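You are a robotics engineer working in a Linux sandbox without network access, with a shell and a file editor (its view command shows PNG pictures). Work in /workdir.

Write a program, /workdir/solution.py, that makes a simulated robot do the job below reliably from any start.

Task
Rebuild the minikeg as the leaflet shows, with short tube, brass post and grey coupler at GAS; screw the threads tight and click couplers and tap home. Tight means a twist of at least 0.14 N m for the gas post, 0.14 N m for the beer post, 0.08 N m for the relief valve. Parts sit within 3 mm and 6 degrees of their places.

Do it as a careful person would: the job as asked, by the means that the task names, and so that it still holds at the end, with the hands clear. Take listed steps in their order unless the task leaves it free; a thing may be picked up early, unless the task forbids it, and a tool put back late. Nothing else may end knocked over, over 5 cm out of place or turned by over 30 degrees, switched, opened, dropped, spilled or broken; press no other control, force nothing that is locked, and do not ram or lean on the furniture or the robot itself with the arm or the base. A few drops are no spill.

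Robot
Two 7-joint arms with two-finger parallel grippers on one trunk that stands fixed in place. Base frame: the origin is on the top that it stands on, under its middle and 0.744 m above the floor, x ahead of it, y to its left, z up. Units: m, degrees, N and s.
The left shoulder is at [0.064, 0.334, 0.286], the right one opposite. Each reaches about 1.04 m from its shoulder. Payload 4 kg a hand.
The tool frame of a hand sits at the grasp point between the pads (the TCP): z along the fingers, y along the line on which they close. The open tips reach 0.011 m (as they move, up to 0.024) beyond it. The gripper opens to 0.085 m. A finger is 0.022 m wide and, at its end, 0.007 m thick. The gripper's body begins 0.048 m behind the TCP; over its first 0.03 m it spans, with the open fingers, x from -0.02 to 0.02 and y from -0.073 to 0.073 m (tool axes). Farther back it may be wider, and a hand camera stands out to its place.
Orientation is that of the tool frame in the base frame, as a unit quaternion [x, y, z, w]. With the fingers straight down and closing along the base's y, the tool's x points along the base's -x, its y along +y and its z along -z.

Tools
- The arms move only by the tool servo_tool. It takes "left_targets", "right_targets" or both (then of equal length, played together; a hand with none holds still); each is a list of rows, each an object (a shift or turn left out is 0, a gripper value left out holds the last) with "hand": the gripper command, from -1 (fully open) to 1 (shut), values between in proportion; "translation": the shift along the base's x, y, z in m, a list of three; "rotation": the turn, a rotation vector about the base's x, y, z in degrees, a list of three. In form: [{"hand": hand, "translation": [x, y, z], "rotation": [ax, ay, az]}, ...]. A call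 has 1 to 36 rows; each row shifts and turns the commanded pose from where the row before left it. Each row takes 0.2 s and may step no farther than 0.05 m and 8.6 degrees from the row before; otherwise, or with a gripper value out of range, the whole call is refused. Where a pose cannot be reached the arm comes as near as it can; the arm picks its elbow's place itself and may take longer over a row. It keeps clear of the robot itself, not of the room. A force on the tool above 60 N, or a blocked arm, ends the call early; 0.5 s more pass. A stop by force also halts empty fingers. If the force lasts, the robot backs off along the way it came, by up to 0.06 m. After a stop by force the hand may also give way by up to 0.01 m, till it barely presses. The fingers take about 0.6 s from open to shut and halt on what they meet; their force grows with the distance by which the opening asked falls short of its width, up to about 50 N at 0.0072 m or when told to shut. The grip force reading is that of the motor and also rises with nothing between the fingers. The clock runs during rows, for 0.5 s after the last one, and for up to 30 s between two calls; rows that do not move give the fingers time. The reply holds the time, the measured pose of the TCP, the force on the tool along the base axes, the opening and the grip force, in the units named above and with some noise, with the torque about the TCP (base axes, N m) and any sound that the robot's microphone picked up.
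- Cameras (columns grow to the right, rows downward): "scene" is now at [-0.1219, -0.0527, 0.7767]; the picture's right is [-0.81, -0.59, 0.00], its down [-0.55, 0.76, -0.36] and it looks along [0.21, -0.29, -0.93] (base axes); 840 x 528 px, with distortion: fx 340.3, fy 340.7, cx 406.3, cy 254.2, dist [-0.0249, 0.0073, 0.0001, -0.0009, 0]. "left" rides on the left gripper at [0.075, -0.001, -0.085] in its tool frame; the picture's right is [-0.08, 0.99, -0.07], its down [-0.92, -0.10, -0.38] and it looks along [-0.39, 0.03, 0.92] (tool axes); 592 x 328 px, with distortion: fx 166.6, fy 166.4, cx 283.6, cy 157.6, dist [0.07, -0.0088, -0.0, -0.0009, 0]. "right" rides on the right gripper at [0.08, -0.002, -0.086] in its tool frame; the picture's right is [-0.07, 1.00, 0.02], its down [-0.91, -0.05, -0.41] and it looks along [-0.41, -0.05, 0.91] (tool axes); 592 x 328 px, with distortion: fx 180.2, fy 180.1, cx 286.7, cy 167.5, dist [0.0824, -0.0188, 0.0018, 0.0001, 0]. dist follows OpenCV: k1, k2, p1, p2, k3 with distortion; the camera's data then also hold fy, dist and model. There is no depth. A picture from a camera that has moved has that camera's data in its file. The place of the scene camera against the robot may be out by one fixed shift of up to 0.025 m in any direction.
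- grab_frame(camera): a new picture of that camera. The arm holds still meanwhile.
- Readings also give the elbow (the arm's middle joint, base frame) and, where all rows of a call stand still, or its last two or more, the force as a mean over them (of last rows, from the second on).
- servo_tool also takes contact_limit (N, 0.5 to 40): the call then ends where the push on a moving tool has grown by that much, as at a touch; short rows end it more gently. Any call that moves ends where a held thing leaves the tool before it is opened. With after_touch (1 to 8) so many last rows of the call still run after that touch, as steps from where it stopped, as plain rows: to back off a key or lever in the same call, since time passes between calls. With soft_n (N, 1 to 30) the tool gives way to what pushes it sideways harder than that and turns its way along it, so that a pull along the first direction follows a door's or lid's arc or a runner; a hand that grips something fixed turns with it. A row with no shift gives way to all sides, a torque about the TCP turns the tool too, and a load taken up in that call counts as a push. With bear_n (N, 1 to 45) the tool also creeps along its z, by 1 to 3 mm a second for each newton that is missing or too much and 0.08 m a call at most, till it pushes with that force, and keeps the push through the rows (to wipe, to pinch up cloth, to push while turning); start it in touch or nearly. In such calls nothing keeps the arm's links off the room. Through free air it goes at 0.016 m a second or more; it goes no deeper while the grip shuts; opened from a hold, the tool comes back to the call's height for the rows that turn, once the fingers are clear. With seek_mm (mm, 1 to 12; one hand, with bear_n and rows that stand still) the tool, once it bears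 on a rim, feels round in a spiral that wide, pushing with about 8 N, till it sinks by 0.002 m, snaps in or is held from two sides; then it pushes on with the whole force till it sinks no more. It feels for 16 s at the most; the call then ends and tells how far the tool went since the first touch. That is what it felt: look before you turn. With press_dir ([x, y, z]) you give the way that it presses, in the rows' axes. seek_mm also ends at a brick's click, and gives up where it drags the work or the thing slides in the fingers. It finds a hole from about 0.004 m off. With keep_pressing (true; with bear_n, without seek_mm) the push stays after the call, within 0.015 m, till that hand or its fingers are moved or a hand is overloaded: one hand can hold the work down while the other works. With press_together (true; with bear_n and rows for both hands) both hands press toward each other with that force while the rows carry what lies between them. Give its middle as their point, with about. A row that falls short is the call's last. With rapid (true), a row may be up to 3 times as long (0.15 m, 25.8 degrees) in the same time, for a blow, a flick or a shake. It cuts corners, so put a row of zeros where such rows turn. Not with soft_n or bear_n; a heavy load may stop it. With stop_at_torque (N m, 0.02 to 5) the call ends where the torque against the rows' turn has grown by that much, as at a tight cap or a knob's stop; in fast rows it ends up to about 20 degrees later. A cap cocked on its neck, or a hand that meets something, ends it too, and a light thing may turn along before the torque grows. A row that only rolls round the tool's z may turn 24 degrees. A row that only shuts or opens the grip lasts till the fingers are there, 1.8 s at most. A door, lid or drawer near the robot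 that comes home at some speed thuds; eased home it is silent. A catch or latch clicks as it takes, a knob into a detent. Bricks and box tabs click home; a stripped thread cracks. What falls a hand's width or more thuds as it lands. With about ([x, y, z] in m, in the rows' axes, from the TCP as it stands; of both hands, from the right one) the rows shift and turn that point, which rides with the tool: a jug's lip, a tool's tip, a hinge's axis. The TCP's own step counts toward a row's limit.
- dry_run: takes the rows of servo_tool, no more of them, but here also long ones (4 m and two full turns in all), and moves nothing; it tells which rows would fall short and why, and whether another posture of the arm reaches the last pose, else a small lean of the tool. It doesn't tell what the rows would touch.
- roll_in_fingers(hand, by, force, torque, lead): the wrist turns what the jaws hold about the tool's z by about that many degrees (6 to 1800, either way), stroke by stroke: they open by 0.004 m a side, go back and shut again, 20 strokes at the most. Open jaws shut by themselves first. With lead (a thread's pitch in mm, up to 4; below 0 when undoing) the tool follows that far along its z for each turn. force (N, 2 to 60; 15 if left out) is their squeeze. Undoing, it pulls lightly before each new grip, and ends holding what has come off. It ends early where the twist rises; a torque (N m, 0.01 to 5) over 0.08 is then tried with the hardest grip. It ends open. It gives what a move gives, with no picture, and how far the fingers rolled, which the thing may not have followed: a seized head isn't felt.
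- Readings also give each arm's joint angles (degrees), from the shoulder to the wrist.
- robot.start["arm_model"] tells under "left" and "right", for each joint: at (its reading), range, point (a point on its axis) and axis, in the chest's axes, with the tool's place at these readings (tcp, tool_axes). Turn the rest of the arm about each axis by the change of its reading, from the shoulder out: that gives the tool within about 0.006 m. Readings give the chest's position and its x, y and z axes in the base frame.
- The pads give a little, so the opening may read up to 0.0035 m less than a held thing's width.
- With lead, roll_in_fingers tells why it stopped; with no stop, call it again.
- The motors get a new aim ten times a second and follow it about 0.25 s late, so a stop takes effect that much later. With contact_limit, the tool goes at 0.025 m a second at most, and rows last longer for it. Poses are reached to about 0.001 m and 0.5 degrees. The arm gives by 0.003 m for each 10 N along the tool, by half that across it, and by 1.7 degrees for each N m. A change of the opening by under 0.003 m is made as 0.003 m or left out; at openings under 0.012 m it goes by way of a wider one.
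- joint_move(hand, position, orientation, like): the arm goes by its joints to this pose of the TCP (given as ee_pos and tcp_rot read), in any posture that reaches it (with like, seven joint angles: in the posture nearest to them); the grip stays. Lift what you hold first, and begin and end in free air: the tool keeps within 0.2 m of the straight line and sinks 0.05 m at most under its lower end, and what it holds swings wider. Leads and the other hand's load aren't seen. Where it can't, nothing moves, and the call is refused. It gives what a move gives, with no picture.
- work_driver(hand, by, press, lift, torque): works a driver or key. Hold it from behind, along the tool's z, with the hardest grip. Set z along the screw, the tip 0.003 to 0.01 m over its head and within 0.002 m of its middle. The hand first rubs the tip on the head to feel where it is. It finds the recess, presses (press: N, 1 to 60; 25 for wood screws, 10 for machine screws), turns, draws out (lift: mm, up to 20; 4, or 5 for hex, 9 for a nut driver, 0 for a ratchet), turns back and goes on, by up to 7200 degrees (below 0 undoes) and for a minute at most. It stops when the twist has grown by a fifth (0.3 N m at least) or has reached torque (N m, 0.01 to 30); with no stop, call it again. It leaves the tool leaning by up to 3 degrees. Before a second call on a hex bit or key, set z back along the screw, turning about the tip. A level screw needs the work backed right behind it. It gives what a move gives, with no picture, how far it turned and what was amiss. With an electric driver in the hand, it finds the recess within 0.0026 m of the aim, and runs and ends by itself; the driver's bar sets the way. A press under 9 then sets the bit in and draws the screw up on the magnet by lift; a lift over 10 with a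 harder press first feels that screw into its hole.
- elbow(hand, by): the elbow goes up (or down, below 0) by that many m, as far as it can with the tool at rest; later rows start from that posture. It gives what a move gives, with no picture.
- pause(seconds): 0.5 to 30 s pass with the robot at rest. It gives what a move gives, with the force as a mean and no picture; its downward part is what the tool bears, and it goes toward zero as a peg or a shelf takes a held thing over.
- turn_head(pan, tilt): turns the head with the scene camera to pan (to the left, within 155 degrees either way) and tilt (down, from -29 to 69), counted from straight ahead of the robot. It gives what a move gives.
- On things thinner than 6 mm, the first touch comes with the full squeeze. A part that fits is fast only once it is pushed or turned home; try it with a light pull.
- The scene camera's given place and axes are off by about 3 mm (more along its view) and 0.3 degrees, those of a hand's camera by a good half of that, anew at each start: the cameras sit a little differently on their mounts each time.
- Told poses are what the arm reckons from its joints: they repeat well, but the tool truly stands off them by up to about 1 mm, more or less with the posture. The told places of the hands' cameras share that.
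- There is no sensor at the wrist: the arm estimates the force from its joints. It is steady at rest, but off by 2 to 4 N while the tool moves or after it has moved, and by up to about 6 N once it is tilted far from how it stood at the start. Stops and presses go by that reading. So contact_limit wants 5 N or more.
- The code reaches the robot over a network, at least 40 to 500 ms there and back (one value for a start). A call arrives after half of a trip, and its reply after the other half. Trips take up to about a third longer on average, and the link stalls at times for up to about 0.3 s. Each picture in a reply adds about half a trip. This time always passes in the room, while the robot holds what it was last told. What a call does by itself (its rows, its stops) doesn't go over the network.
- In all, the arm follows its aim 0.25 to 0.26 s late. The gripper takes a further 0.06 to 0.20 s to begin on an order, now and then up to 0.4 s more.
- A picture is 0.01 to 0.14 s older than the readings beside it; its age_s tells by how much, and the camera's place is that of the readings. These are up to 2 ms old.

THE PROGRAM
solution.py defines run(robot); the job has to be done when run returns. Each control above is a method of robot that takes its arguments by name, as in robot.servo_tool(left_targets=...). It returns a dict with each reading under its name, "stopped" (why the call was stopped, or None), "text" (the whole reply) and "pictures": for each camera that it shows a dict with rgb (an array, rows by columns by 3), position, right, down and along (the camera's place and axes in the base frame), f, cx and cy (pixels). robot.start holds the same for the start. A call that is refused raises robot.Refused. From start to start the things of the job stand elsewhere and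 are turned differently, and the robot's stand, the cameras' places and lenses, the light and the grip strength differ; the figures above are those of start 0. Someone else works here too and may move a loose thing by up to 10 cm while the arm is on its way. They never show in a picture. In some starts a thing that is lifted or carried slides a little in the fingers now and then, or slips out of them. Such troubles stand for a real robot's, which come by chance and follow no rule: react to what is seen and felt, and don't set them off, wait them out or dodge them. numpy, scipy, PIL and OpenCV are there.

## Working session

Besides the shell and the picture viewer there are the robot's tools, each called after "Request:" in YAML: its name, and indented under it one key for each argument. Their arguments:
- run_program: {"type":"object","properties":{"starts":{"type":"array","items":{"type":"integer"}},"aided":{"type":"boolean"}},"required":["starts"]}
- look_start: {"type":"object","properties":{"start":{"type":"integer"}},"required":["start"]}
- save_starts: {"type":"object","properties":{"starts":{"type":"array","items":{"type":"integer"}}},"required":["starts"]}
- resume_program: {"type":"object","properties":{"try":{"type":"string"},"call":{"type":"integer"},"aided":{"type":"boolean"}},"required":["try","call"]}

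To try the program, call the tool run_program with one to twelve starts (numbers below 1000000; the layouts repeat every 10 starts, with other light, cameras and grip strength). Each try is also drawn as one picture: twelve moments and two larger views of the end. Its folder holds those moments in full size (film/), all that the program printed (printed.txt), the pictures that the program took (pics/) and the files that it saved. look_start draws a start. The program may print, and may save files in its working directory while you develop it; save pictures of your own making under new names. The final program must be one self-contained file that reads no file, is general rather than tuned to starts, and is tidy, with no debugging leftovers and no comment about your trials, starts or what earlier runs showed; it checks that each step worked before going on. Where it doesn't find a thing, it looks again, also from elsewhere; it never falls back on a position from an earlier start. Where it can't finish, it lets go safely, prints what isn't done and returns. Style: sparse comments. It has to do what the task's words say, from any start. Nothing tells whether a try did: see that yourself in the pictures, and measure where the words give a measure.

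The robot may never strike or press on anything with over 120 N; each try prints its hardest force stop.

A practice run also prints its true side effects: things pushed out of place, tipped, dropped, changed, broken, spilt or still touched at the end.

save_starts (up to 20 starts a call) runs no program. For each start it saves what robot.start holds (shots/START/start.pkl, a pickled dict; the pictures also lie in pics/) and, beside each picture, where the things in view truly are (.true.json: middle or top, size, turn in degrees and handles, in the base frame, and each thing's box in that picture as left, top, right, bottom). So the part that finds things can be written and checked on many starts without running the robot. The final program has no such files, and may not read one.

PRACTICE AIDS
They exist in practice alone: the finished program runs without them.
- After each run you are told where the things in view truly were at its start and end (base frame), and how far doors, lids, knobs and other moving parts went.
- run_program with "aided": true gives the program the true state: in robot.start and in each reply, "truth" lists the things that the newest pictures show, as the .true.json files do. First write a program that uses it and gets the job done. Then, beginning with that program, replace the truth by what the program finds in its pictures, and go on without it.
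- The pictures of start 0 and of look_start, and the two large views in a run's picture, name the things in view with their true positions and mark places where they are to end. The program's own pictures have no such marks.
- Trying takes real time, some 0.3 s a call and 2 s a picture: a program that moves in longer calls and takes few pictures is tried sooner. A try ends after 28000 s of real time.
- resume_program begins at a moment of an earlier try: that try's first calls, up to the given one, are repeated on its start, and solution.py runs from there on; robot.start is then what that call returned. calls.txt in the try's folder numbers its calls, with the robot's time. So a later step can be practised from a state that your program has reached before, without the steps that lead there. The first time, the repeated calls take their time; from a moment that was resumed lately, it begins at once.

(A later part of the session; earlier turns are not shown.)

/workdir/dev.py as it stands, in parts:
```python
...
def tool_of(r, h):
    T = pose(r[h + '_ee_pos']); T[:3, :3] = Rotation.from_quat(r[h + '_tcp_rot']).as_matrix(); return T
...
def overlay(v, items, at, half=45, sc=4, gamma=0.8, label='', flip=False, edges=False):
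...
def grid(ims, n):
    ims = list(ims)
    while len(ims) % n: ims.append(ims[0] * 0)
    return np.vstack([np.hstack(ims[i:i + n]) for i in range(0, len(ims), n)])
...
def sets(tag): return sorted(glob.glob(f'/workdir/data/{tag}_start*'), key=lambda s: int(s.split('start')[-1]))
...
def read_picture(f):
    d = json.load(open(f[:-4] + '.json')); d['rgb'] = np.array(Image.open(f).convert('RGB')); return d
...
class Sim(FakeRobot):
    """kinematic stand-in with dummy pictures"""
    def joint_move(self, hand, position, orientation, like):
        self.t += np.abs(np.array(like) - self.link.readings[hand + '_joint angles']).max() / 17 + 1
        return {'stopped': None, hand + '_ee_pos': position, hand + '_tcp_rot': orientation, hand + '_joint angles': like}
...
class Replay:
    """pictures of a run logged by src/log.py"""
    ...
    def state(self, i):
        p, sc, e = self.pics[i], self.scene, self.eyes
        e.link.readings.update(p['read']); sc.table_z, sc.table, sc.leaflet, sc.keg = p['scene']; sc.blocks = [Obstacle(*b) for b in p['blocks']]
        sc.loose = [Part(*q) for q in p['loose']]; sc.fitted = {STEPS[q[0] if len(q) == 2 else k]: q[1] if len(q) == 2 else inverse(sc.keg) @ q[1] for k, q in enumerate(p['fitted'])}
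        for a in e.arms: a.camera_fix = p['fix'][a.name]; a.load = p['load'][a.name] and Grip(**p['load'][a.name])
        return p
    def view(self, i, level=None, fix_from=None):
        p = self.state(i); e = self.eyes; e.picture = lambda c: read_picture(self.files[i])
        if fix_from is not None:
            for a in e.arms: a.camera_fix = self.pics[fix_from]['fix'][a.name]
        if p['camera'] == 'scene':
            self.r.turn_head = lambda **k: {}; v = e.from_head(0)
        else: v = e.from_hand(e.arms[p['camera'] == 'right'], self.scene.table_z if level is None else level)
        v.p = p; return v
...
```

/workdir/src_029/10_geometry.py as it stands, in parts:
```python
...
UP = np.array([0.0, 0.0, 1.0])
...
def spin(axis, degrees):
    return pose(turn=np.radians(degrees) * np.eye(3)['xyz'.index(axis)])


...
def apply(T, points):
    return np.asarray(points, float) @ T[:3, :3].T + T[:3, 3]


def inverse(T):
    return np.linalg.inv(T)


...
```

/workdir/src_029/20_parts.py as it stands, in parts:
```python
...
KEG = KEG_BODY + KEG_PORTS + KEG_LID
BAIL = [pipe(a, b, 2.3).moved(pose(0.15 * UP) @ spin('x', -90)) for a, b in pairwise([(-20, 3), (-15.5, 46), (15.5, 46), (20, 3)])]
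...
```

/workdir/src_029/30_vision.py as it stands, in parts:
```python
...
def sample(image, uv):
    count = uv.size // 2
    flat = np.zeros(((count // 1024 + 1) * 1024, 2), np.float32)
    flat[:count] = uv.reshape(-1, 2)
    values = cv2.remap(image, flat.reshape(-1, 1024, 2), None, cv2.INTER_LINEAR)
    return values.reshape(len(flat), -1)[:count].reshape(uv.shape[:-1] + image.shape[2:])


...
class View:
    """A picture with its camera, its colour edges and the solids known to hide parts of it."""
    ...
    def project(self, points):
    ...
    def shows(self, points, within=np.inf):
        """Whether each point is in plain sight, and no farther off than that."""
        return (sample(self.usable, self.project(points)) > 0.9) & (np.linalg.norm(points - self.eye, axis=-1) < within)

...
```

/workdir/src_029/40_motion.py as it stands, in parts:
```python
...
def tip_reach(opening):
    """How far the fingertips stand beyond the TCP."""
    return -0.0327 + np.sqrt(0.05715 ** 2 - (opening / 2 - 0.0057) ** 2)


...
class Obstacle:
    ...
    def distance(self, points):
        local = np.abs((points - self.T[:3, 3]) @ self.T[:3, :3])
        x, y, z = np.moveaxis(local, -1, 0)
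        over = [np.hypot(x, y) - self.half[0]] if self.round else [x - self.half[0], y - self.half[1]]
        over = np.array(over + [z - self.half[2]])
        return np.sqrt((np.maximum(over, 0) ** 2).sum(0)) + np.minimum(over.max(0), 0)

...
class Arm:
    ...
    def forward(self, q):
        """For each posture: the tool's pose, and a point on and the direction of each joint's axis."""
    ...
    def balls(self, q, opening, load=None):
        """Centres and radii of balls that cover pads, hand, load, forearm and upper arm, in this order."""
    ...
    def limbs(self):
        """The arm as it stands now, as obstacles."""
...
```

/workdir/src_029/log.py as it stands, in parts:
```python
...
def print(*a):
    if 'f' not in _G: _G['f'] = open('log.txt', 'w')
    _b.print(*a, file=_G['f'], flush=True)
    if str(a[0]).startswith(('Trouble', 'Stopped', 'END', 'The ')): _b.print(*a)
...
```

Request:
run_program:
  starts: [90,91,92,93,94,95]

```text
start 90: the program ran to its end; ended at 1685 s after 807 calls; force stops 0; side effects: none; picture: runs/029_start90/film.png
truly, at the start (base frame, m): party minikeg middle [0.229, -0.302, 0.074], turned 93.0 degrees; short dip tube middle [0.399, -0.039, 0.018], turned 142.0 degrees; poppet middle [0.22, -0.729, 0.017], turned -68.0 degrees; long dip tube middle [0.104, -0.127, 0.064], turned 119.0 degrees; poppet middle [0.143, -0.079, 0.05], turned -162.0 degrees; gas post middle [0.285, -0.021, 0.009], turned 136.0 degrees; gas coupler middle [0.333, -0.595, 0.009], turned -132.0 degrees; beer post middle [0.362, -0.512, 0.009], turned 157.0 degrees; beer coupler middle [0.286, -0.472, 0.012], turned 132.0 degrees; relief valve middle [0.359, -0.386, 0.006], turned -67.0 degrees; keg tap middle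 [0.198, -0.043, 0.058], turned 51.0 degrees; low oak block middle [0.177, -0.631, 0.006], turned 54.0 degrees
truly, at the end (base frame, m): party minikeg middle [0.23, -0.302, 0.074], turned 93.0 degrees; gas post middle [0.233, -0.36, 0.163], turned -82.0 degrees; gas coupler middle [0.224, -0.36, 0.19], turned 92.0 degrees; beer post middle [0.227, -0.244, 0.163], turned -98.0 degrees; beer coupler middle [0.227, -0.244, 0.19], turned -26.0 degrees; relief valve middle [0.262, -0.3, 0.156], turned -13.0 degrees; keg tap middle [0.247, -0.242, 0.233], turned 94.0 degrees; low oak block middle [0.177, -0.631, 0.006], turned 54.0 degrees; leaflet middle [-0.113, -0.64, 0.129], turned 85.0 degrees
END t=1685 calls 807 pics 133 cpu 125 rss 475

start 91: the program ran to its end; ended at 1499 s after 722 calls; force stops 0; side effects: none; picture: runs/029_start91/film.png
truly, at the start (base frame, m): party minikeg middle [0.305, -0.256, 0.07], turned -64.0 degrees; short dip tube middle [0.271, -0.548, 0.014], turned 42.0 degrees; poppet middle [0.346, -0.613, 0.013], turned -1.0 degrees; long dip tube middle [0.187, 0.004, 0.06], turned 29.0 degrees; poppet middle [0.224, 0.054, 0.046], turned -93.0 degrees; gas post middle [0.317, -0.086, 0.005], turned -164.0 degrees; gas coupler middle [0.229, -0.516, 0.005], turned -96.0 degrees; beer post middle [0.333, -0.511, 0.005], turned 151.0 degrees; beer coupler middle [0.409, -0.007, 0.008], turned -40.0 degrees; keg tap middle [0.277, 0.092, 0.054], turned 54.0 degrees; high oak block middle [0.224, 0.054, 0.012], turned 54.0 degrees; low oak block middle [0.123, -0.575, 0.002], turned 122.0 degrees
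truly, at the end (base frame, m): party minikeg middle [0.305, -0.256, 0.07], turned -63.0 degrees; gas post middle [0.278, -0.204, 0.159], turned -22.0 degrees; gas coupler middle [0.287, -0.2, 0.186], turned -65.0 degrees; beer post middle [0.331, -0.307, 0.159], turned 150.0 degrees; beer coupler middle [0.331, -0.307, 0.186], turned 46.0 degrees; relief valve middle [0.276, -0.27, 0.152], turned -70.0 degrees; keg tap middle [0.313, -0.316, 0.229], turned -63.0 degrees; low oak block middle [0.123, -0.575, 0.002], turned 122.0 degrees
END t=1499 calls 722 pics 126 cpu 110 rss 445

start 92: the program ran to its end; ended at 1504 s after 731 calls; force stops 0; side effects: none; picture: runs/029_start92/film.png
truly, at the start (base frame, m): party minikeg middle [0.292, -0.299, 0.073], turned 107.0 degrees; short dip tube middle [0.278, -0.547, 0.018], turned -153.0 degrees; poppet middle [0.222, -0.738, 0.016], turned -128.0 degrees; long dip tube middle [0.192, -0.117, 0.063], turned 99.0 degrees; poppet middle [0.162, -0.062, 0.049], turned -154.0 degrees; gas post middle [0.308, -0.474, 0.009], turned 142.0 degrees; gas coupler middle [0.354, -0.558, 0.008], turned -134.0 degrees; beer post middle [0.311, -0.028, 0.009], turned -65.0 degrees; beer coupler middle [0.303, 0.054, 0.011], turned 33.0 degrees; relief valve middle [0.143, -0.46, 0.006], turned 125.0 degrees; keg tap middle [0.15, 0.002, 0.057], turned 119.0 degrees
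truly, at the end (base frame, m): party minikeg middle [0.293, -0.298, 0.073], turned 107.0 degrees; poppet middle [0.277, -0.243, 0.165], turned -62.0 degrees; poppet middle [0.31, -0.353, 0.165], turned -161.0 degrees; gas post middle [0.31, -0.353, 0.163], turned 7.0 degrees; gas coupler middle [0.301, -0.356, 0.19], turned 106.0 degrees; beer post middle [0.276, -0.243, 0.163], turned 68.0 degrees; beer coupler middle [0.276, -0.243, 0.19], turned -35.0 degrees; relief valve middle [0.323, -0.288, 0.155], turned 141.0 degrees; keg tap middle [0.295, -0.237, 0.232], turned 107.0 degrees; low oak block middle [0.148, -0.623, 0.026], turned 59.0 degrees; leaflet middle [-0.075, -0.602, 0.128], turned 94.0 degrees
END t=1504 calls 731 pics 124 cpu 127 rss 436

start 93: the program ran to its end; ended at 2031 s after 904 calls; force stops 0; side effects: none; picture: runs/029_start93/film.png
truly, at the start (base frame, m): party minikeg middle [0.22, -0.076, 0.077], turned -103.0 degrees; short dip tube middle [0.138, 0.267, 0.021], turned -143.0 degrees; poppet middle [0.162, 0.225, 0.005], turned 93.0 degrees; long dip tube middle [0.221, -0.327, 0.067], turned -170.0 degrees; poppet middle [0.251, -0.381, 0.053], turned 23.0 degrees; gas post middle [0.034, 0.098, 0.012], turned -1.0 degrees; gas coupler middle [0.012, 0.212, 0.012], turned -31.0 degrees; beer post middle [0.007, -0.158, 0.012], turned -6.0 degrees; beer coupler middle [0.133, -0.262, 0.015], turned -6.0 degrees; relief valve middle [0.189, 0.086, 0.009], turned -126.0 degrees; keg tap middle [0.263, -0.445, 0.061], turned -61.0 degrees; leaflet middle [0.487, 0.192, 0.132], turned -90.0 degrees; high oak block middle [0.251, -0.381, 0.019], turned -61.0 degrees
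truly, at the end (base frame, m): party minikeg middle [0.219, -0.076, 0.077], turned -103.0 degrees; gas post middle [0.232, -0.02, 0.166], turned 172.0 degrees; gas coupler middle [0.242, -0.022, 0.194], turned -104.0 degrees; beer post middle [0.206, -0.133, 0.166], turned -68.0 degrees; beer coupler middle [0.206, -0.133, 0.194], turned 2.0 degrees; relief valve middle [0.188, -0.069, 0.159], turned -15.0 degrees; keg tap middle [0.187, -0.128, 0.236], turned -103.0 degrees; high oak block middle [0.251, -0.381, 0.019], turned -61.0 degrees
END t=2031 calls 904 pics 146 cpu 154 rss 468

start 94: the program ran to its end; ended at 1782 s after 745 calls; force stops 0; side effects: none; picture: runs/029_start94/film.png
truly, at the start (base frame, m): party minikeg middle [0.276, -0.274, 0.073], turned -146.0 degrees; short dip tube middle [0.043, -0.439, 0.018], turned 72.0 degrees; poppet middle [0.407, -0.655, 0.016], turned 46.0 degrees; long dip tube middle [0.223, -0.08, 0.063], turned -140.0 degrees; poppet middle [0.214, -0.019, 0.049], turned -127.0 degrees; gas post middle [0.334, -0.049, 0.009], turned 22.0 degrees; gas coupler middle [0.288, -0.459, 0.009], turned -175.0 degrees; beer post middle [0.403, -0.465, 0.009], turned -64.0 degrees; beer coupler middle [0.182, 0.114, 0.011], turned 117.0 degrees; relief valve middle [0.441, -0.543, 0.006], turned -101.0 degrees; keg tap middle [0.225, 0.045, 0.057], turned 99.0 degrees; high oak block middle [0.214, -0.019, 0.016], turned 99.0 degrees
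truly, at the end (base frame, m): party minikeg middle [0.276, -0.273, 0.073], turned -146.0 degrees; poppet middle [0.228, -0.305, 0.165], turned 143.0 degrees; long dip tube middle [0.228, -0.306, 0.088], turned -152.0 degrees; poppet middle [0.324, -0.241, 0.165], turned 165.0 degrees; gas post middle [0.324, -0.241, 0.163], turned 129.0 degrees; gas coupler middle [0.329, -0.249, 0.19], turned -147.0 degrees; beer post middle [0.227, -0.305, 0.163], turned 111.0 degrees; beer coupler middle [0.227, -0.305, 0.19], turned -59.0 degrees; relief valve middle [0.258, -0.247, 0.155], turned -103.0 degrees; keg tap middle [0.216, -0.289, 0.233], turned -146.0 degrees; low oak block middle [0.212, -0.61, 0.006], turned 147.0 degrees; leaflet middle [-0.03, -0.688, 0.128], turned 87.0 degrees
Trouble with the relief valve: the fingers did not close on it
END t=1782 calls 745 pics 134 cpu 150 rss 481

start 95: the program ran to its end; ended at 1466 s after 723 calls; force stops 0; side effects: none; picture: runs/029_start95/film.png
truly, at the start (base frame, m): party minikeg middle [0.219, -0.206, 0.076], turned 87.0 degrees; short dip tube middle [0.299, -0.376, 0.02], turned 5.0 degrees; long dip tube middle [0.171, 0.007, 0.065], turned 41.0 degrees; poppet middle [0.198, 0.063, 0.051], turned 38.0 degrees; gas post middle [0.364, 0.074, 0.011], turned 61.0 degrees; gas coupler middle [0.364, -0.454, 0.011], turned -118.0 degrees; beer post middle [0.385, -0.076, 0.011], turned 95.0 degrees; beer coupler middle [0.397, -0.319, 0.014], turned -111.0 degrees; relief valve middle [0.243, -0.364, 0.008], turned 58.0 degrees; keg tap middle [0.242, 0.111, 0.059], turned 65.0 degrees
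truly, at the end (base frame, m): party minikeg middle [0.22, -0.206, 0.076], turned 87.0 degrees; poppet middle [0.223, -0.147, 0.167], turned -3.0 degrees; long dip tube middle [0.223, -0.148, 0.09], turned 35.0 degrees; poppet middle [0.217, -0.263, 0.167], turned 24.0 degrees; gas post middle [0.217, -0.264, 0.165], turned 3.0 degrees; gas coupler middle [0.207, -0.263, 0.192], turned 86.0 degrees; beer post middle [0.223, -0.148, 0.165], turned 48.0 degrees; beer coupler middle [0.223, -0.148, 0.192], turned 7.0 degrees; relief valve middle [0.252, -0.208, 0.158], turned -19.0 degrees; keg tap middle [0.243, -0.149, 0.235], turned 88.0 degrees; low oak block middle [0.096, -0.485, 0.008], turned 41.0 degrees
END t=1466 calls 723 pics 125 cpu 107 rss 474
```

```bash
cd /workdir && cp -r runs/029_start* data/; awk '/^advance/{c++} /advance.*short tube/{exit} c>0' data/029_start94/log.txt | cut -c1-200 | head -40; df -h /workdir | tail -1
```

```text
advance t=485 n=188 pic=48 relief valve lid
  pick t=485 n=188 pic=48 relief valve right slant 60 open 34 q [ -7.  45.   0. 113.  54.  38.  38.]
    confirm t=492 n=190 pic=48 
      confirm -> moved [-0.   0.4 -0. ] 
Trouble with the relief valve: the fingers did not close on it
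recover t=501 n=195 pic=49 
advance t=502 n=196 pic=49 relief valve lid
    examine t=502 n=196 pic=49 [ 441.4 -543.7   -3.8] 0.000 promise 2.00
      examine -> None
    busy_sites t=519 n=206 pic=54 [ 441.4 -543.7   -3.8] 0.16 ['relief valve']
      busy_sites -> [1.15, 0.47, 0.31]
    examine t=519 n=206 pic=54 [ 368.  -501.1   -3.8] 0.000 promise 1.15
      examine -> relief valve [ 367.5 -499.3    6.1] tilt 90 share 0.67 ev 152 
  pick t=525 n=210 pic=56 relief valve right slant 60 open 34 q [-55.  43.   0. 120. -47.  39. -25.]
    confirm t=540 n=213 pic=56 
      confirm -> moved [ 0.1 -0.  -0. ] 
      sag -> 1.6
  set_down t=549 n=219 pic=58 
advance t=569 n=229 pic=58 relief valve lid
    examine t=569 n=229 pic=58 [ 281.5 -551.9   -3.8] 0.000 promise 2.00
      examine -> relief valve [ 280.7 -551.6   10.5] tilt 0 share 0.66 ev 124 
  pick t=581 n=234 pic=60 relief valve right slant 0 open 34 q [-45.  32.   0. 131.  -0.  17. -20.]
    confirm t=587 n=236 pic=60 
      confirm -> moved [ 0.5 -0.1 -0. ] 
      sag -> 0.5
  fit t=596 n=242 pic=62 
      sag -> 1.0
      sight_keg True [ 0.2 -0.1 -0. ] [ 0.  0. -0.] 0.64 372
        lower False foot [  0.1 -32.5 150.4] F [-2.6  0.3  3.3] n 253
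        lower True foot [  0.1 -32.5 150.4] F [-2.3 -0.3  5.9] n 255
    screw t=613 n=255 pic=64 
      [256 roll_in_fingers] fingers rolled: 120.0 | sum 120.0 q7 -78 open 29.5 at [ 258.5 -247.1  181.4] F [-0.9  0.2  2. ]
      [278 roll_in_fingers] fingers rolled: 87.0 | stopped: the twist at the wrist rose to the torque asked for | sum 1407.0 q7 -11 open 29.5 at [ 259.  -246.7  177.2] F [-0.6  0.   0.6]
      sight_keg True [-0.8  0.3 -0. ] [ 0.  0. -0.] 0.63 491
    fit -> 
/dev/vda        252G  9.9G   72G  13% /
```

View /workdir/runs/029_start94/film.png

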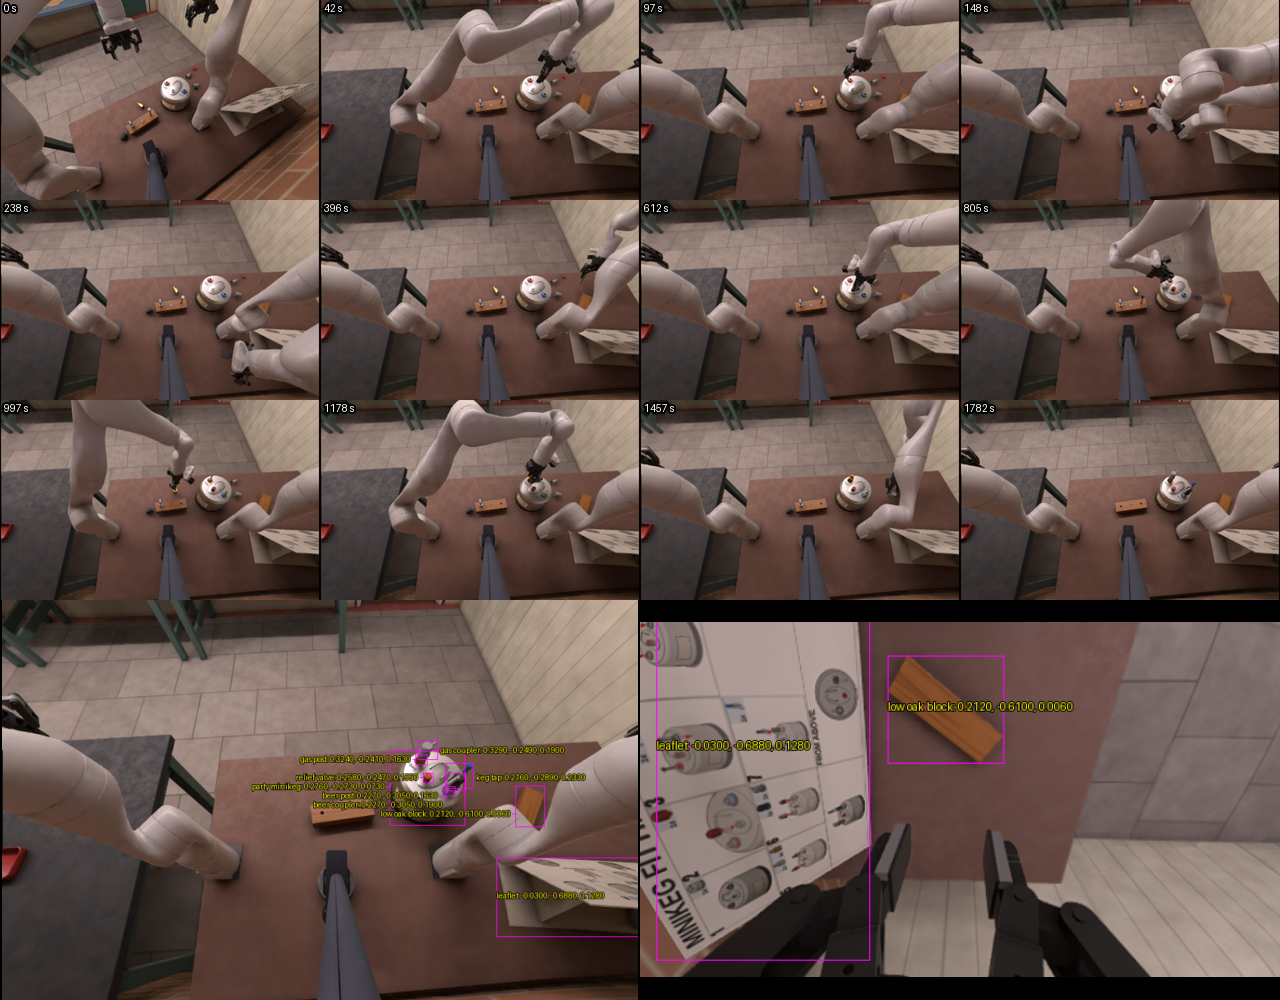

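```bash
cd /workdir && cat > t50.py <<'EOF'
from dev import *
ims = []
for run in sets('029') + sets('028')[1:]:
    R = Replay(run); R.state(len(R.pics) - 1); L = R.scene.leaflet
    g = np.stack(np.meshgrid([0.0], np.linspace(-0.21, 0.21, 400), np.linspace(0.305, 0, 290), indexing='ij'), -1)[0].transpose(1, 0, 2)
    P = apply(L @ spin('y', -30), g); best = (0, None)
    for i, p in enumerate(R.pics):
        d = json.load(open(R.files[i][:-4] + '.json')); eye = np.array(d['position']); c = P[200, 300]
        if (c - eye) @ np.array(d['along']) < 0.4 * np.linalg.norm(c - eye) or p['scene'][3] is None: continue
        q = ((eye - c) @ (L @ spin('y', -30))[:3, 0]) / np.linalg.norm(eye - c) ** 3 * d['f'] ** 2
        if q > best[0]:
            v = View(read_picture(R.files[i])); s = v.shows(P[150::10, 200::10]).mean() ** 4
            if q * s > best[0]: best = (q * s, v)
    v = best[1]; im = sample(v.rgb, v.project(P))[..., ::-1]; im = np.clip(im * 230 / np.percentile(im, 90), 0, 255).astype(np.uint8).copy()
    cv2.putText(im, run[-2:], (3, 14), 0, 0.5, (0, 0, 255), 1); ims.append(im)
cv2.imwrite('v/t50.png', grid(ims, 4))
EOF
python3 t50.py
```

```text
(no output)
```

View /workdir/v/t50.png

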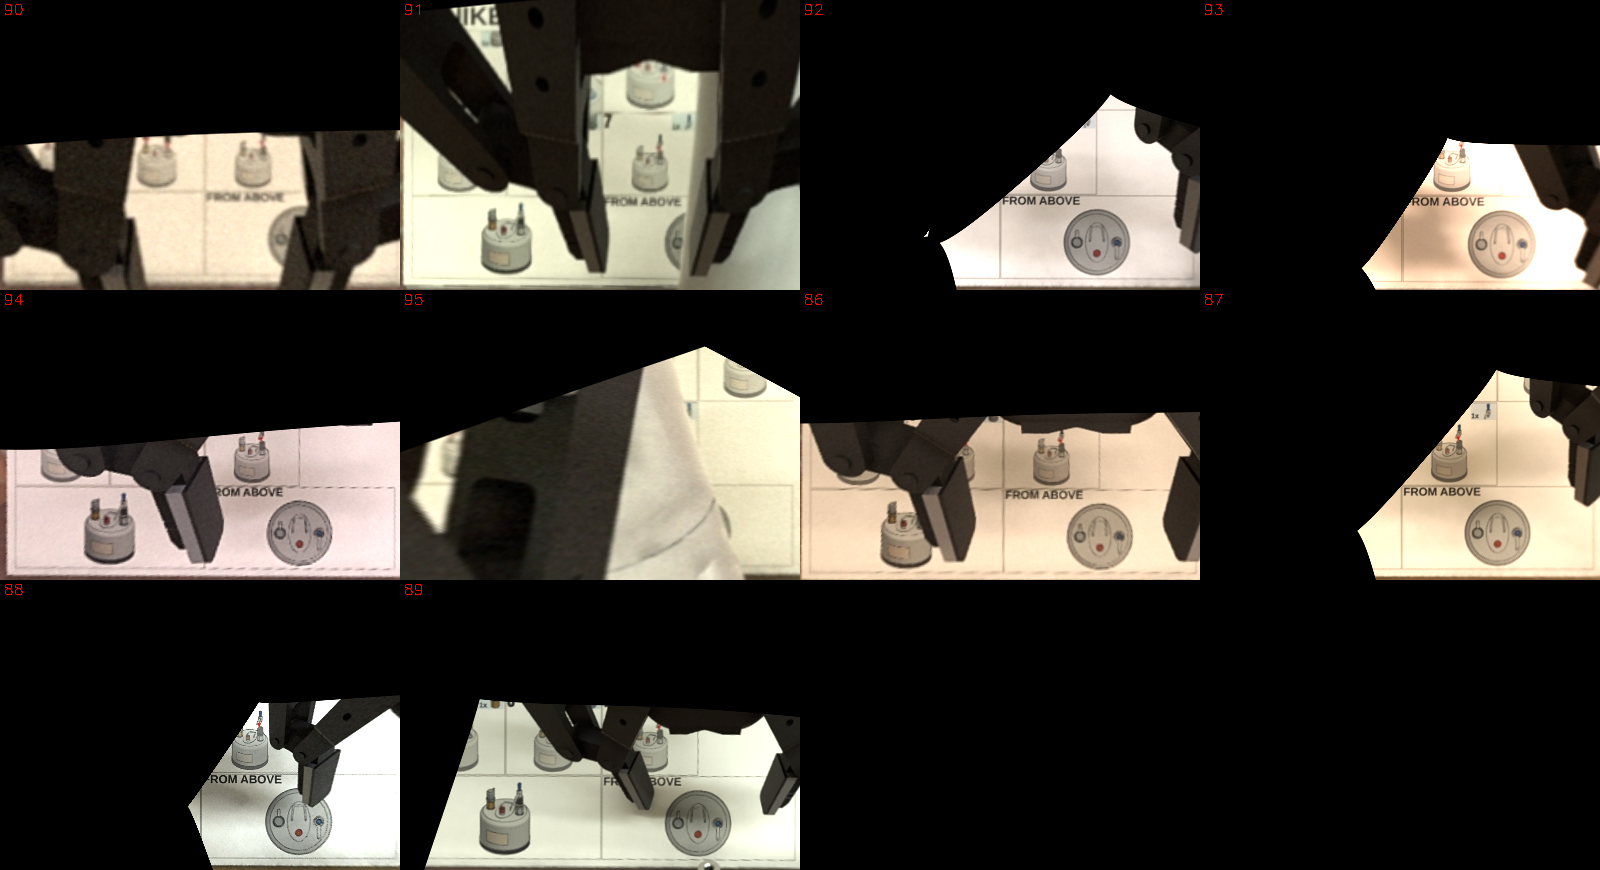

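Request:
run_program:
  starts: [96,97,98,99,100,101]

```text
start 96: the program ran to its end; ended at 1758 s after 745 calls; force stops 0; side effects: none; picture: runs/030_start96/film.png
truly, at the start (base frame, m): party minikeg middle [0.236, -0.266, 0.073], turned 98.0 degrees; short dip tube middle [0.326, -0.634, 0.017], turned 37.0 degrees; poppet middle [0.448, -0.34, 0.016], turned -17.0 degrees; long dip tube middle [0.171, -0.073, 0.063], turned 169.0 degrees; poppet middle [0.207, -0.022, 0.049], turned -140.0 degrees; gas post middle [0.329, -0.144, 0.008], turned -35.0 degrees; gas coupler middle [0.337, -0.425, 0.008], turned 16.0 degrees; beer post middle [0.418, 0.005, 0.008], turned -36.0 degrees; beer coupler middle [0.368, -0.556, 0.011], turned 72.0 degrees; relief valve middle [0.364, -0.503, 0.005], turned -27.0 degrees; keg tap middle [0.259, 0.017, 0.057], turned 55.0 degrees; low oak block middle [0.254, -0.574, 0.005], turned 87.0 degrees; high oak block middle [0.207, -0.022, 0.015], turned 55.0 degrees
truly, at the end (base frame, m): party minikeg middle [0.237, -0.266, 0.073], turned 97.0 degrees; poppet middle [0.23, -0.208, 0.165], turned 11.0 degrees; poppet middle [0.244, -0.324, 0.165], turned -157.0 degrees; gas post middle [0.244, -0.324, 0.163], turned 135.0 degrees; gas coupler middle [0.235, -0.325, 0.19], turned 96.0 degrees; beer post middle [0.229, -0.209, 0.163], turned 73.0 degrees; beer coupler middle [0.229, -0.209, 0.19], turned 152.0 degrees; relief valve middle [0.268, -0.262, 0.155], turned -37.0 degrees; keg tap middle [0.249, -0.206, 0.232], turned 97.0 degrees; low oak block middle [0.254, -0.574, 0.005], turned 87.0 degrees; leaflet middle [-0.052, -0.628, 0.128], turned 90.0 degrees
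END t=1757 calls 745 pics 133 cpu 112 rss 453

start 97: the program ran to its end; ended at 1459 s after 740 calls; force stops 0; side effects: none; picture: runs/030_start97/film.png
truly, at the start (base frame, m): party minikeg middle [0.265, -0.3, 0.074], turned -143.0 degrees; short dip tube middle [0.264, -0.664, 0.019], turned 165.0 degrees; poppet middle [0.385, -0.557, 0.017], turned -100.0 degrees; long dip tube middle [0.194, -0.083, 0.064], turned 100.0 degrees; poppet middle [0.18, -0.023, 0.05], turned 79.0 degrees; gas post middle [0.353, 0.055, 0.01], turned -160.0 degrees; gas coupler middle [0.361, -0.617, 0.009], turned -18.0 degrees; beer post middle [0.317, -0.069, 0.01], turned 177.0 degrees; beer coupler middle [0.427, -0.536, 0.012], turned 69.0 degrees; relief valve middle [0.111, -0.475, 0.007], turned 23.0 degrees; keg tap middle [0.187, 0.042, 0.058], turned 102.0 degrees; low oak block middle [0.197, -0.56, 0.007], turned 61.0 degrees; leaflet middle [-0.079, -0.623, 0.129], turned 85.0 degrees
truly, at the end (base frame, m): party minikeg middle [0.264, -0.3, 0.074], turned -143.0 degrees; poppet middle [0.219, -0.334, 0.166], turned -58.0 degrees; poppet middle [0.311, -0.265, 0.166], turned 14.0 degrees; gas post middle [0.311, -0.265, 0.164], turned 27.0 degrees; gas coupler middle [0.317, -0.272, 0.191], turned -142.0 degrees; beer post middle [0.218, -0.335, 0.164], turned -3.0 degrees; beer coupler middle [0.218, -0.335, 0.191], turned -32.0 degrees; relief valve middle [0.245, -0.274, 0.156], turned -165.0 degrees; keg tap middle [0.206, -0.319, 0.233], turned -143.0 degrees; low oak block middle [0.197, -0.56, 0.007], turned 61.0 degrees; leaflet middle [-0.079, -0.623, 0.129], turned 85.0 degrees
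END t=1459 calls 740 pics 129 cpu 116 rss 475

start 98: the program ran to its end; ended at 1537 s after 717 calls; force stops 0; side effects: none; picture: runs/030_start98/film.png
truly, at the start (base frame, m): party minikeg middle [0.29, -0.29, 0.075], turned -22.0 degrees; short dip tube middle [0.194, -0.517, 0.019], turned 28.0 degrees; poppet middle [0.336, -0.583, 0.018], turned 178.0 degrees; long dip tube middle [0.226, -0.065, 0.065], turned -52.0 degrees; poppet middle [0.223, -0.003, 0.051], turned 152.0 degrees; gas post middle [0.465, -0.489, 0.01], turned -64.0 degrees; gas coupler middle [0.392, -0.602, 0.01], turned 79.0 degrees; beer post middle [0.373, -0.003, 0.01], turned -40.0 degrees; beer coupler middle [0.354, 0.113, 0.013], turned -35.0 degrees; relief valve middle [0.465, -0.605, 0.007], turned -47.0 degrees; keg tap middle [0.239, 0.06, 0.059], turned 94.0 degrees; leaflet middle [0.05, -0.617, 0.13], turned 94.0 degrees; low oak block middle [0.26, -0.588, 0.007], turned 85.0 degrees; high oak block middle [0.223, -0.003, 0.017], turned 94.0 degrees
truly, at the end (base frame, m): party minikeg middle [0.289, -0.29, 0.075], turned -22.0 degrees; gas post middle [0.235, -0.268, 0.165], turned 94.0 degrees; gas coupler middle [0.239, -0.259, 0.192], turned -24.0 degrees; beer post middle [0.343, -0.311, 0.165], turned 86.0 degrees; beer coupler middle [0.343, -0.311, 0.192], turned 116.0 degrees; relief valve middle [0.277, -0.319, 0.157], turned -71.0 degrees; keg tap middle [0.335, -0.33, 0.234], turned -22.0 degrees; leaflet middle [0.05, -0.617, 0.13], turned 94.0 degrees; low oak block middle [0.26, -0.588, 0.007], turned 85.0 degrees
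Trouble with the gas post: the gas post is no longer where it was
END t=1537 calls 717 pics 131 cpu 124 rss 484

start 99: the program ran to its end; ended at 933 s after 423 calls; force stops 0; side effects: none; picture: runs/030_start99/film.png
truly, at the start (base frame, m): party minikeg middle [0.299, -0.28, 0.073], turned 57.0 degrees; poppet middle [0.268, -0.66, 0.016], turned -53.0 degrees; long dip tube middle [0.223, -0.04, 0.063], turned 2.0 degrees; poppet middle [0.199, 0.016, 0.049], turned 169.0 degrees; gas post middle [0.38, 0.026, 0.008], turned 52.0 degrees; gas coupler middle [0.463, -0.592, 0.008], turned -171.0 degrees; beer post middle [0.422, -0.066, 0.008], turned -23.0 degrees; beer coupler middle [0.407, -0.475, 0.011], turned -131.0 degrees; relief valve middle [0.481, -0.478, 0.005], turned -171.0 degrees; keg tap middle [0.192, 0.081, 0.057], turned 113.0 degrees; low oak block middle [0.307, -0.525, 0.025], turned 79.0 degrees
truly, at the end (base frame, m): party minikeg middle [0.3, -0.28, 0.073], turned 58.0 degrees; short dip tube middle [0.269, -0.329, 0.129], turned -154.0 degrees; poppet middle [0.269, -0.328, 0.165], turned 39.0 degrees; long dip tube middle [0.331, -0.23, 0.088], turned -69.0 degrees; poppet middle [0.292, -0.278, 0.145], turned 23.0 degrees; gas post middle [0.38, 0.026, 0.008], turned 52.0 degrees; gas coupler middle [0.463, -0.592, 0.008], turned -171.0 degrees; beer post middle [0.422, -0.066, 0.008], turned -23.0 degrees; beer coupler middle [0.407, -0.475, 0.011], turned -131.0 degrees; relief valve middle [0.327, -0.297, 0.155], turned -111.0 degrees; keg tap middle [0.192, 0.081, 0.057], turned 113.0 degrees; leaflet middle [0.053, -0.655, 0.128], turned 94.0 degrees; low oak block middle [0.307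, -0.525, 0.025], turned 79.0 degrees
Trouble with the poppet: it has slipped out of the hand
Trouble with the poppet: the hand met something on its way down
Trouble with the poppet: the hand met something on its way down
Trouble with the poppet: the hand met something on its way down
Trouble with the poppet: the hand met something on its way down
Trouble with the poppet: the hand met something on its way down
Stopped: the poppet could not be fitted. Not fitted: poppet (BEER), gas post (GAS), beer post (BEER), gas coupler (GAS), beer coupler (BEER), tap (BEER)
END t=933 calls 423 pics 104 cpu 91 rss 483

start 100: the program ran to its end; ended at 1802 s after 817 calls; force stops 0; side effects: none; picture: runs/030_start100/film.png
truly, at the start (base frame, m): party minikeg middle [0.229, -0.302, 0.074], turned 93.0 degrees; short dip tube middle [0.399, -0.039, 0.018], turned 142.0 degrees; poppet middle [0.22, -0.729, 0.017], turned -68.0 degrees; long dip tube middle [0.104, -0.127, 0.064], turned 119.0 degrees; poppet middle [0.143, -0.079, 0.05], turned -162.0 degrees; gas post middle [0.285, -0.021, 0.009], turned 136.0 degrees; gas coupler middle [0.333, -0.595, 0.009], turned -132.0 degrees; beer post middle [0.362, -0.512, 0.009], turned 157.0 degrees; beer coupler middle [0.286, -0.472, 0.012], turned 132.0 degrees; relief valve middle [0.359, -0.386, 0.006], turned -67.0 degrees; keg tap middle [0.198, -0.043, 0.058], turned 51.0 degrees; low oak block middle [0.177, -0.631, 0.006], turned 54.0 degrees
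truly, at the end (base frame, m): party minikeg middle [0.23, -0.301, 0.074], turned 93.0 degrees; short dip tube middle [0.233, -0.359, 0.13], turned 84.0 degrees; long dip tube middle [0.228, -0.243, 0.089], turned 129.0 degrees; poppet middle [0.233, -0.358, 0.166], turned 82.0 degrees; gas post middle [0.233, -0.359, 0.163], turned -53.0 degrees; gas coupler middle [0.223, -0.36, 0.19], turned 93.0 degrees; beer post middle [0.227, -0.243, 0.163], turned -97.0 degrees; beer coupler middle [0.227, -0.243, 0.19], turned -175.0 degrees; relief valve middle [0.262, -0.3, 0.156], turned 35.0 degrees; keg tap middle [0.247, -0.242, 0.233], turned 94.0 degrees; low oak block middle [0.177, -0.631, 0.006], turned 54.0 degrees; leaflet middle [-0.113, -0.64, 0.129], turned 85.0 degrees
END t=1802 calls 817 pics 143 cpu 127 rss 464

start 101: the program ran to its end; ended at 1876 s after 857 calls; force stops 0; side effects: none; picture: runs/030_start101/film.png
truly, at the start (base frame, m): party minikeg middle [0.305, -0.256, 0.07], turned -64.0 degrees; short dip tube middle [0.271, -0.548, 0.014], turned 42.0 degrees; poppet middle [0.346, -0.613, 0.013], turned -1.0 degrees; long dip tube middle [0.187, 0.004, 0.06], turned 29.0 degrees; poppet middle [0.224, 0.054, 0.046], turned -93.0 degrees; gas post middle [0.317, -0.086, 0.005], turned -164.0 degrees; gas coupler middle [0.229, -0.516, 0.005], turned -96.0 degrees; beer post middle [0.333, -0.511, 0.005], turned 151.0 degrees; beer coupler middle [0.409, -0.007, 0.008], turned -40.0 degrees; relief valve middle [0.111, -0.401, 0.002], turned 177.0 degrees; keg tap middle [0.277, 0.092, 0.054], turned 54.0 degrees; low oak block middle [0.123, -0.575, 0.002], turned 122.0 degrees
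truly, at the end (base frame, m): party minikeg middle [0.304, -0.256, 0.07], turned -64.0 degrees; poppet middle [0.329, -0.307, 0.162], turned 15.0 degrees; long dip tube middle [0.33, -0.308, 0.085], turned 18.0 degrees; poppet middle [0.278, -0.204, 0.162], turned -165.0 degrees; gas post middle [0.279, -0.204, 0.159], turned 32.0 degrees; gas coupler middle [0.288, -0.2, 0.186], turned -65.0 degrees; beer post middle [0.33, -0.308, 0.159], turned -107.0 degrees; beer coupler middle [0.33, -0.308, 0.186], turned 32.0 degrees; relief valve middle [0.276, -0.27, 0.152], turned 30.0 degrees; keg tap middle [0.312, -0.317, 0.229], turned -64.0 degrees; low oak block middle [0.123, -0.575, 0.002], turned 122.0 degrees
Trouble with the gas post: the fingers did not close on it
Trouble with the beer post: the fingers did not close on it
END t=1876 calls 857 pics 163 cpu 137 rss 455
```

```bash
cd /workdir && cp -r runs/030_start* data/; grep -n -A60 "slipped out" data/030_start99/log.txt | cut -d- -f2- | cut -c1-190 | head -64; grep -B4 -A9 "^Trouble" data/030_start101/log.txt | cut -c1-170
```

```text
83:Trouble with the poppet: it has slipped out of the hand
recover t=694 n=293 pic=68 
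  set_down t=696 n=294 pic=68 
      sight_keg True [ 0.5 -0.6 -0. ] [ 0.   0.  -0.2] 0.66 493
    shows_seated -> short tube GAS True
      sight_keg True [-0.5  0.8  0. ] [ 0.  0. -0.] 0.68 349
    shows_seated -> long tube BEER True
advance t=701 n=298 pic=70 poppet GAS
    examine t=701 n=298 pic=70 [ 300.3 -278.9  137.7] 0.000 promise 1.14
      examine -> poppet [ 292.5 -276.4  144. ] tilt 90 share 0.64 ev 67 
  pick t=709 n=302 pic=72 poppet right slant 0 open 20 q [-58.  35.   0. 117.  -0.  28. -37.]
    confirm t=716 n=305 pic=72 
      confirm -> moved [ 0.5 -0.2 -0. ] 
      sag -> -0.4
  fit t=725 n=311 pic=74 
      sag -> -3.6
      sight_keg True [-0.1 -0.7 -0. ] [0.  0.  0.2] 0.64 487
        lower False foot [-58.1   0.1 149. ] F [1.1 0.5 2.3] n 323
        lower False foot [-58.1   0.1 149. ] F [1.  0.4 2.3] n 324
      sight_keg True [0.3 0.1 0. ] [ 0.  0. -0.] 0.65 492
        shows_seated -> long tube BEER True
        shows_seated -> poppet GAS True
    fit -> 
advance t=743 n=327 pic=77 poppet BEER
  pick t=743 n=327 pic=77 poppet right slant 80 open 26 q [  0.   6.   0. 132. -13.  46. -58.]
    confirm t=749 n=329 pic=77 
      confirm -> moved [ 0.2  0.7 -0. ] 
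      [332 servo_tool] stopped in row 12 (right hand): the force on the tool changed by as much as was asked; the commanded pose now lies on the row's line, as far along as the tool got
Trouble with the poppet: the hand met something on its way down
recover t=757 n=334 pic=78 
      sight_keg True [-0.3 -0.   0. ] [0.  0.  0.1] 0.60 524
    shows_seated -> long tube BEER True
      sight_keg True [ 0.6  0.  -0. ] [ 0.   0.  -0.2] 0.65 509
    shows_seated -> poppet GAS True
advance t=762 n=339 pic=80 poppet BEER
    examine t=762 n=339 pic=80 [ 292.8 -275.7  137.7] 0.000 promise 2.00
      examine -> poppet [ 290.  -278.2  143.2] tilt 90 share 0.50 ev 64 
  pick t=782 n=347 pic=82 poppet left slant 90 open 26 q [69. 54.  0. 47.  0. 79. -1.]
    confirm t=790 n=349 pic=82 
      confirm -> moved [ 2.8  2.2 -0. ] 
      [352 servo_tool] stopped in row 12 (left hand): the force on the tool changed by as much as was asked; the commanded pose now lies on the row's line, as far along as the tool got
Trouble with the poppet: the hand met something on its way down
recover t=798 n=354 pic=83 
      sight_keg True [-0.3  0.5 -0. ] [0.  0.  0.1] 0.69 423
    shows_seated -> long tube BEER True
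      sight_keg True [-0.2 -0.4 -0. ] [0.  0.  0.2] 0.59 621
    shows_seated -> poppet GAS True
advance t=807 n=359 pic=85 poppet BEER
    examine t=807 n=359 pic=85 [ 292.8 -276.   137.7] 0.000 promise 2.00
      examine -> poppet [ 292.2 -276.1  143.6] tilt 90 share 0.42 ev 78 
  pick t=824 n=367 pic=89 poppet left slant 90 open 26 q [69. 54.  0. 48.  0. 78.  0.]
    confirm t=828 n=369 pic=89 
      confirm -> moved [ 0.6  1.  -0. ] 
      [372 servo_tool] stopped in row 12 (left hand): the force on the tool changed by as much as was asked; the commanded pose now lies on the row's line, as far along as the tool got
Trouble with the poppet: the hand met something on its way down
recover t=836 n=374 pic=90 
      sight_keg True [ 0.   0.3 -0. ] [ 0.   0.  -0.1] 0.69 423
    shows_seated -> long tube BEER True
      sight_keg True [ 0.1 -0.5 -0. ] [0.  0.  0.1] 0.60 622
    shows_seated -> poppet GAS True
advance t=845 n=379 pic=92 poppet BEER
      examine -> gas post [310.1 -71.6   5.2] tilt 90 share 0.72 ev 232 
  pick t=781 n=359 pic=79 gas post left slant 50 open 44 q [ 83.  52.   0. 104.  58.  49.  32.]
    confirm t=787 n=361 pic=79 
      confirm -> moved [-0.8 -0.2  0. ] 
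Trouble with the gas post: the fingers did not close on it
recover t=795 n=366 pic=80 
      sight_keg True [-0.7 -0.5 -0. ] [0.  0.  0.2] 0.61 517
    shows_seated -> poppet GAS True
      sight_keg True [ 0.3  0.1 -0. ] [ 0.   0.  -0.2] 0.62 512
    shows_seated -> poppet BEER True
advance t=806 n=373 pic=82 gas post GAS
    examine t=806 n=373 pic=82 [309.3 -71.8  -7.6] 0.000 promise 2.00
      examine -> None
    busy_sites t=839 n=390 pic=87 [309.3 -71.8  -7.6] 0.16 ['gas post']
--
  pick t=1179 n=520 pic=106 beer post left slant 60 open 44 q [ 71.  86. -65.  28.  95.  73. 105.]
    confirm t=1196 n=526 pic=106 
      confirm -> moved [-0.3  0.8 -0. ] 
      [529 servo_tool] left hand out of reach, approached as far as the arm can: row 11 (row 11: the arm would meet the other arm; short by 0.006 m and 0.0 degrees)
Trouble with the beer post: the fingers did not close on it
recover t=1206 n=531 pic=107 
      sight_keg True [-0.6 -0.4 -0. ] [0. 0. 0.] 0.64 572
    shows_seated -> poppet BEER True
advance t=1211 n=535 pic=108 beer post BEER
    examine t=1211 n=535 pic=108 [ 300.2 -446.9   -7.6] 0.000 promise 2.00
      examine -> None
    busy_sites t=1247 n=552 pic=114 [ 300.2 -446.9   -7.6] 0.16 ['beer post']
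      busy_sites -> [1.15, 1.04, 0.48]
    examine t=1247 n=552 pic=114 [ 305.9 -483.1   -7.6] 0.000 promise 1.15
```

```bash
cd /workdir && cat > t47.py <<'EOF'
from dev import *
ims = []
R = Replay('data/030_start99')
for i in (70, 71, 77, 82):
    v = R.view(i); sc = R.scene; R.state(77 if i < 80 else 82); ps = [p for p in sc.loose if p.kind == 'poppet' and p.lying]
    ims.append(overlay(v, [(KEG + BAIL, sc.keg)] + [(p.solids, p.T) for p in ps], apply(sc.keg, 0.145 * UP), half=65, sc=3, label=f'{i} ' + v.p['tag'][-12:]))
cv2.imwrite('v/t47.png', grid(ims, 4))
for n, c, a, tag, r in R.rec['calls']:
    if r['stopped'] and c == 'servo_tool':
        h = 'left' if 'left_targets' in a else 'right'; T = inverse(sc.keg) @ tool_of(r, h); w = r[h + '_gripper_width']
        print(n, h, (apply(T, [[x, y * (w / 2 + 0.0035), tip_reach(w)] for y in (-1, 1) for x in (-.011, .011)]) * 1000).round(1).tolist())
EOF
python3 t47.py
```

```text
332 right [[20.0, 9.9, 157.4], [7.4, -7.7, 153.6], [-6.9, 29.2, 157.6], [-19.5, 11.6, 153.7]]
352 left [[19.2, 9.3, 153.2], [6.5, -8.6, 153.3], [-8.1, 28.7, 153.4], [-20.8, 10.8, 153.4]]
372 left [[20.3, 10.2, 153.0], [7.4, -7.6, 153.1], [-6.9, 29.9, 153.2], [-19.8, 12.0, 153.2]]
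396 right [[20.5, 9.5, 157.5], [7.8, -8.0, 153.6], [-6.4, 28.9, 157.5], [-19.1, 11.4, 153.7]]
413 right [[-22.1, 9.4, 153.4], [-9.8, 27.2, 157.3], [5.3, -9.3, 153.3], [17.5, 8.6, 157.2]]
```

View /workdir/v/t47.png

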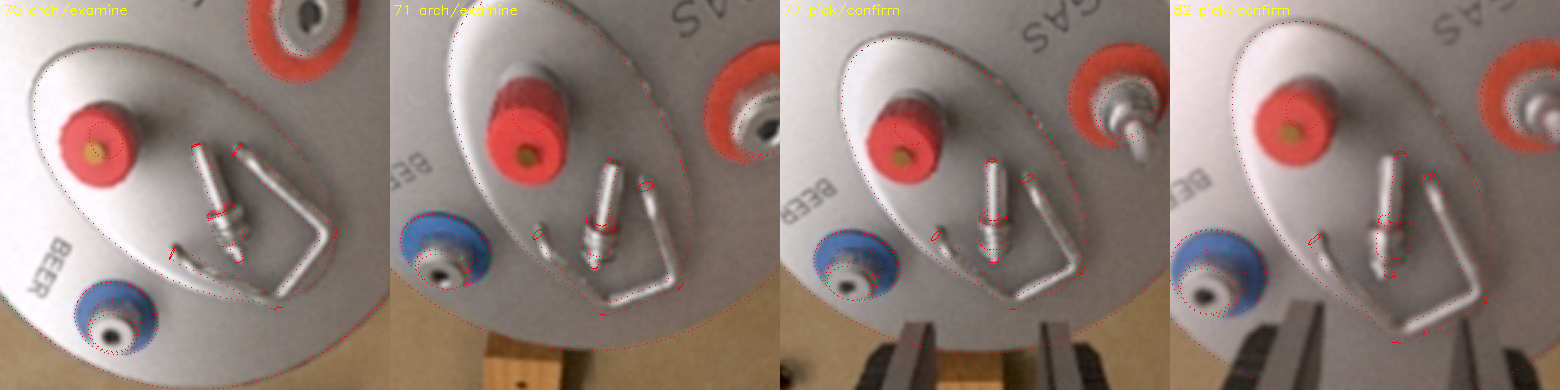

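```bash
cd /workdir; grep -H "out of reach" data/0[23]*/log.txt | sed 's/approached as far as the arm can//; s/data.//; s/.log.txt: *//' | cut -c1-190 | head -20; cat > t51.py <<'EOF'
from dev import *
R = Replay('data/030_start101'); R.state(106); e = R.eyes
r = [c for c in R.rec['calls'] if c[0] == 529][0][4]; e.link.readings.update(r)
a, b = e.arms; C, rad = a.balls(a.joints, a.opening)
for o in b.limbs():
    g = o.distance(C[0]) - rad; print(g.argmin(), len(g), round(g.min() * 1000), C[0, g.argmin()])
print(np.degrees(b.joints), b.forward(b.joints)[1][0])
EOF
python3 t51.py; cat t44.py
```

```text
026_start79[792 servo_tool] left hand out of reach, : row 3 (row 3: joint 4 at its end (1 is at the shoulder); short by 0.009 m and 0.0 degrees)
030_start101[529 servo_tool] left hand out of reach, : row 11 (row 11: the arm would meet the other arm; short by 0.006 m and 0.0 degrees)
30 42 -7 [ 0.16 -0.32  0.31]
30 42 -13 [ 0.16 -0.32  0.31]
32 42 282 [ 0.15 -0.22  0.34]
29 42 206 [ 0.16 -0.37  0.3 ]
29 42 109 [ 0.16 -0.37  0.3 ]
[-56.3   3.2   3.8  93.4  -0.3  83.5  30.1] [[ 0.06 -0.33  0.16]
 [ 0.06 -0.33  0.29]
 [ 0.06 -0.35  0.5 ]
 [ 0.07 -0.35  0.71]
 [ 0.18 -0.53  0.68]
 [ 0.23 -0.62  0.67]
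 [ 0.23 -0.62  0.5 ]]
from t20 import *
# parts on the keg top / leaning tube
rng=np.random.default_rng(int(sys.argv[1]))
for run in sets('016')[int(sys.argv[1])::2]:
    out=[]
    for k in rng.permutation(10)[:6]:
        r,eyes=staged(run); sc=eyes.scene; seat=STEPS[k]
        for s in STEPS[:k+1]:
            sc.loose.remove([p for p in sc.loose if p.kind==s.kind][0])
            if s!=seat: sc.fill(s,s.at(sc,s.home))
        for _ in range(500):
            tilt,roll,_=[x for x in RESTS[seat.kind] if 60<x[0]<120][0]
            a=rng.uniform(0,7); d=.07*rng.uniform()**.5
            part=Part(seat.kind,sc.keg@pose([d*np.cos(a),d*np.sin(a),.1405])@spin('z',rng.uniform(0,360))@resting(seat.kind,tilt,roll))
            b=part_balls(seat.kind)
            if (eyes.planner.gaps(apply(part.T,b[:,:3]),())-b[:,3]).min()>-.003: break
        else: continue
        sc.loose.append(part); out.append(one(eyes,part,seat).replace('^',''))
    print(run[-2:],' | '.join(out),flush=True)
```

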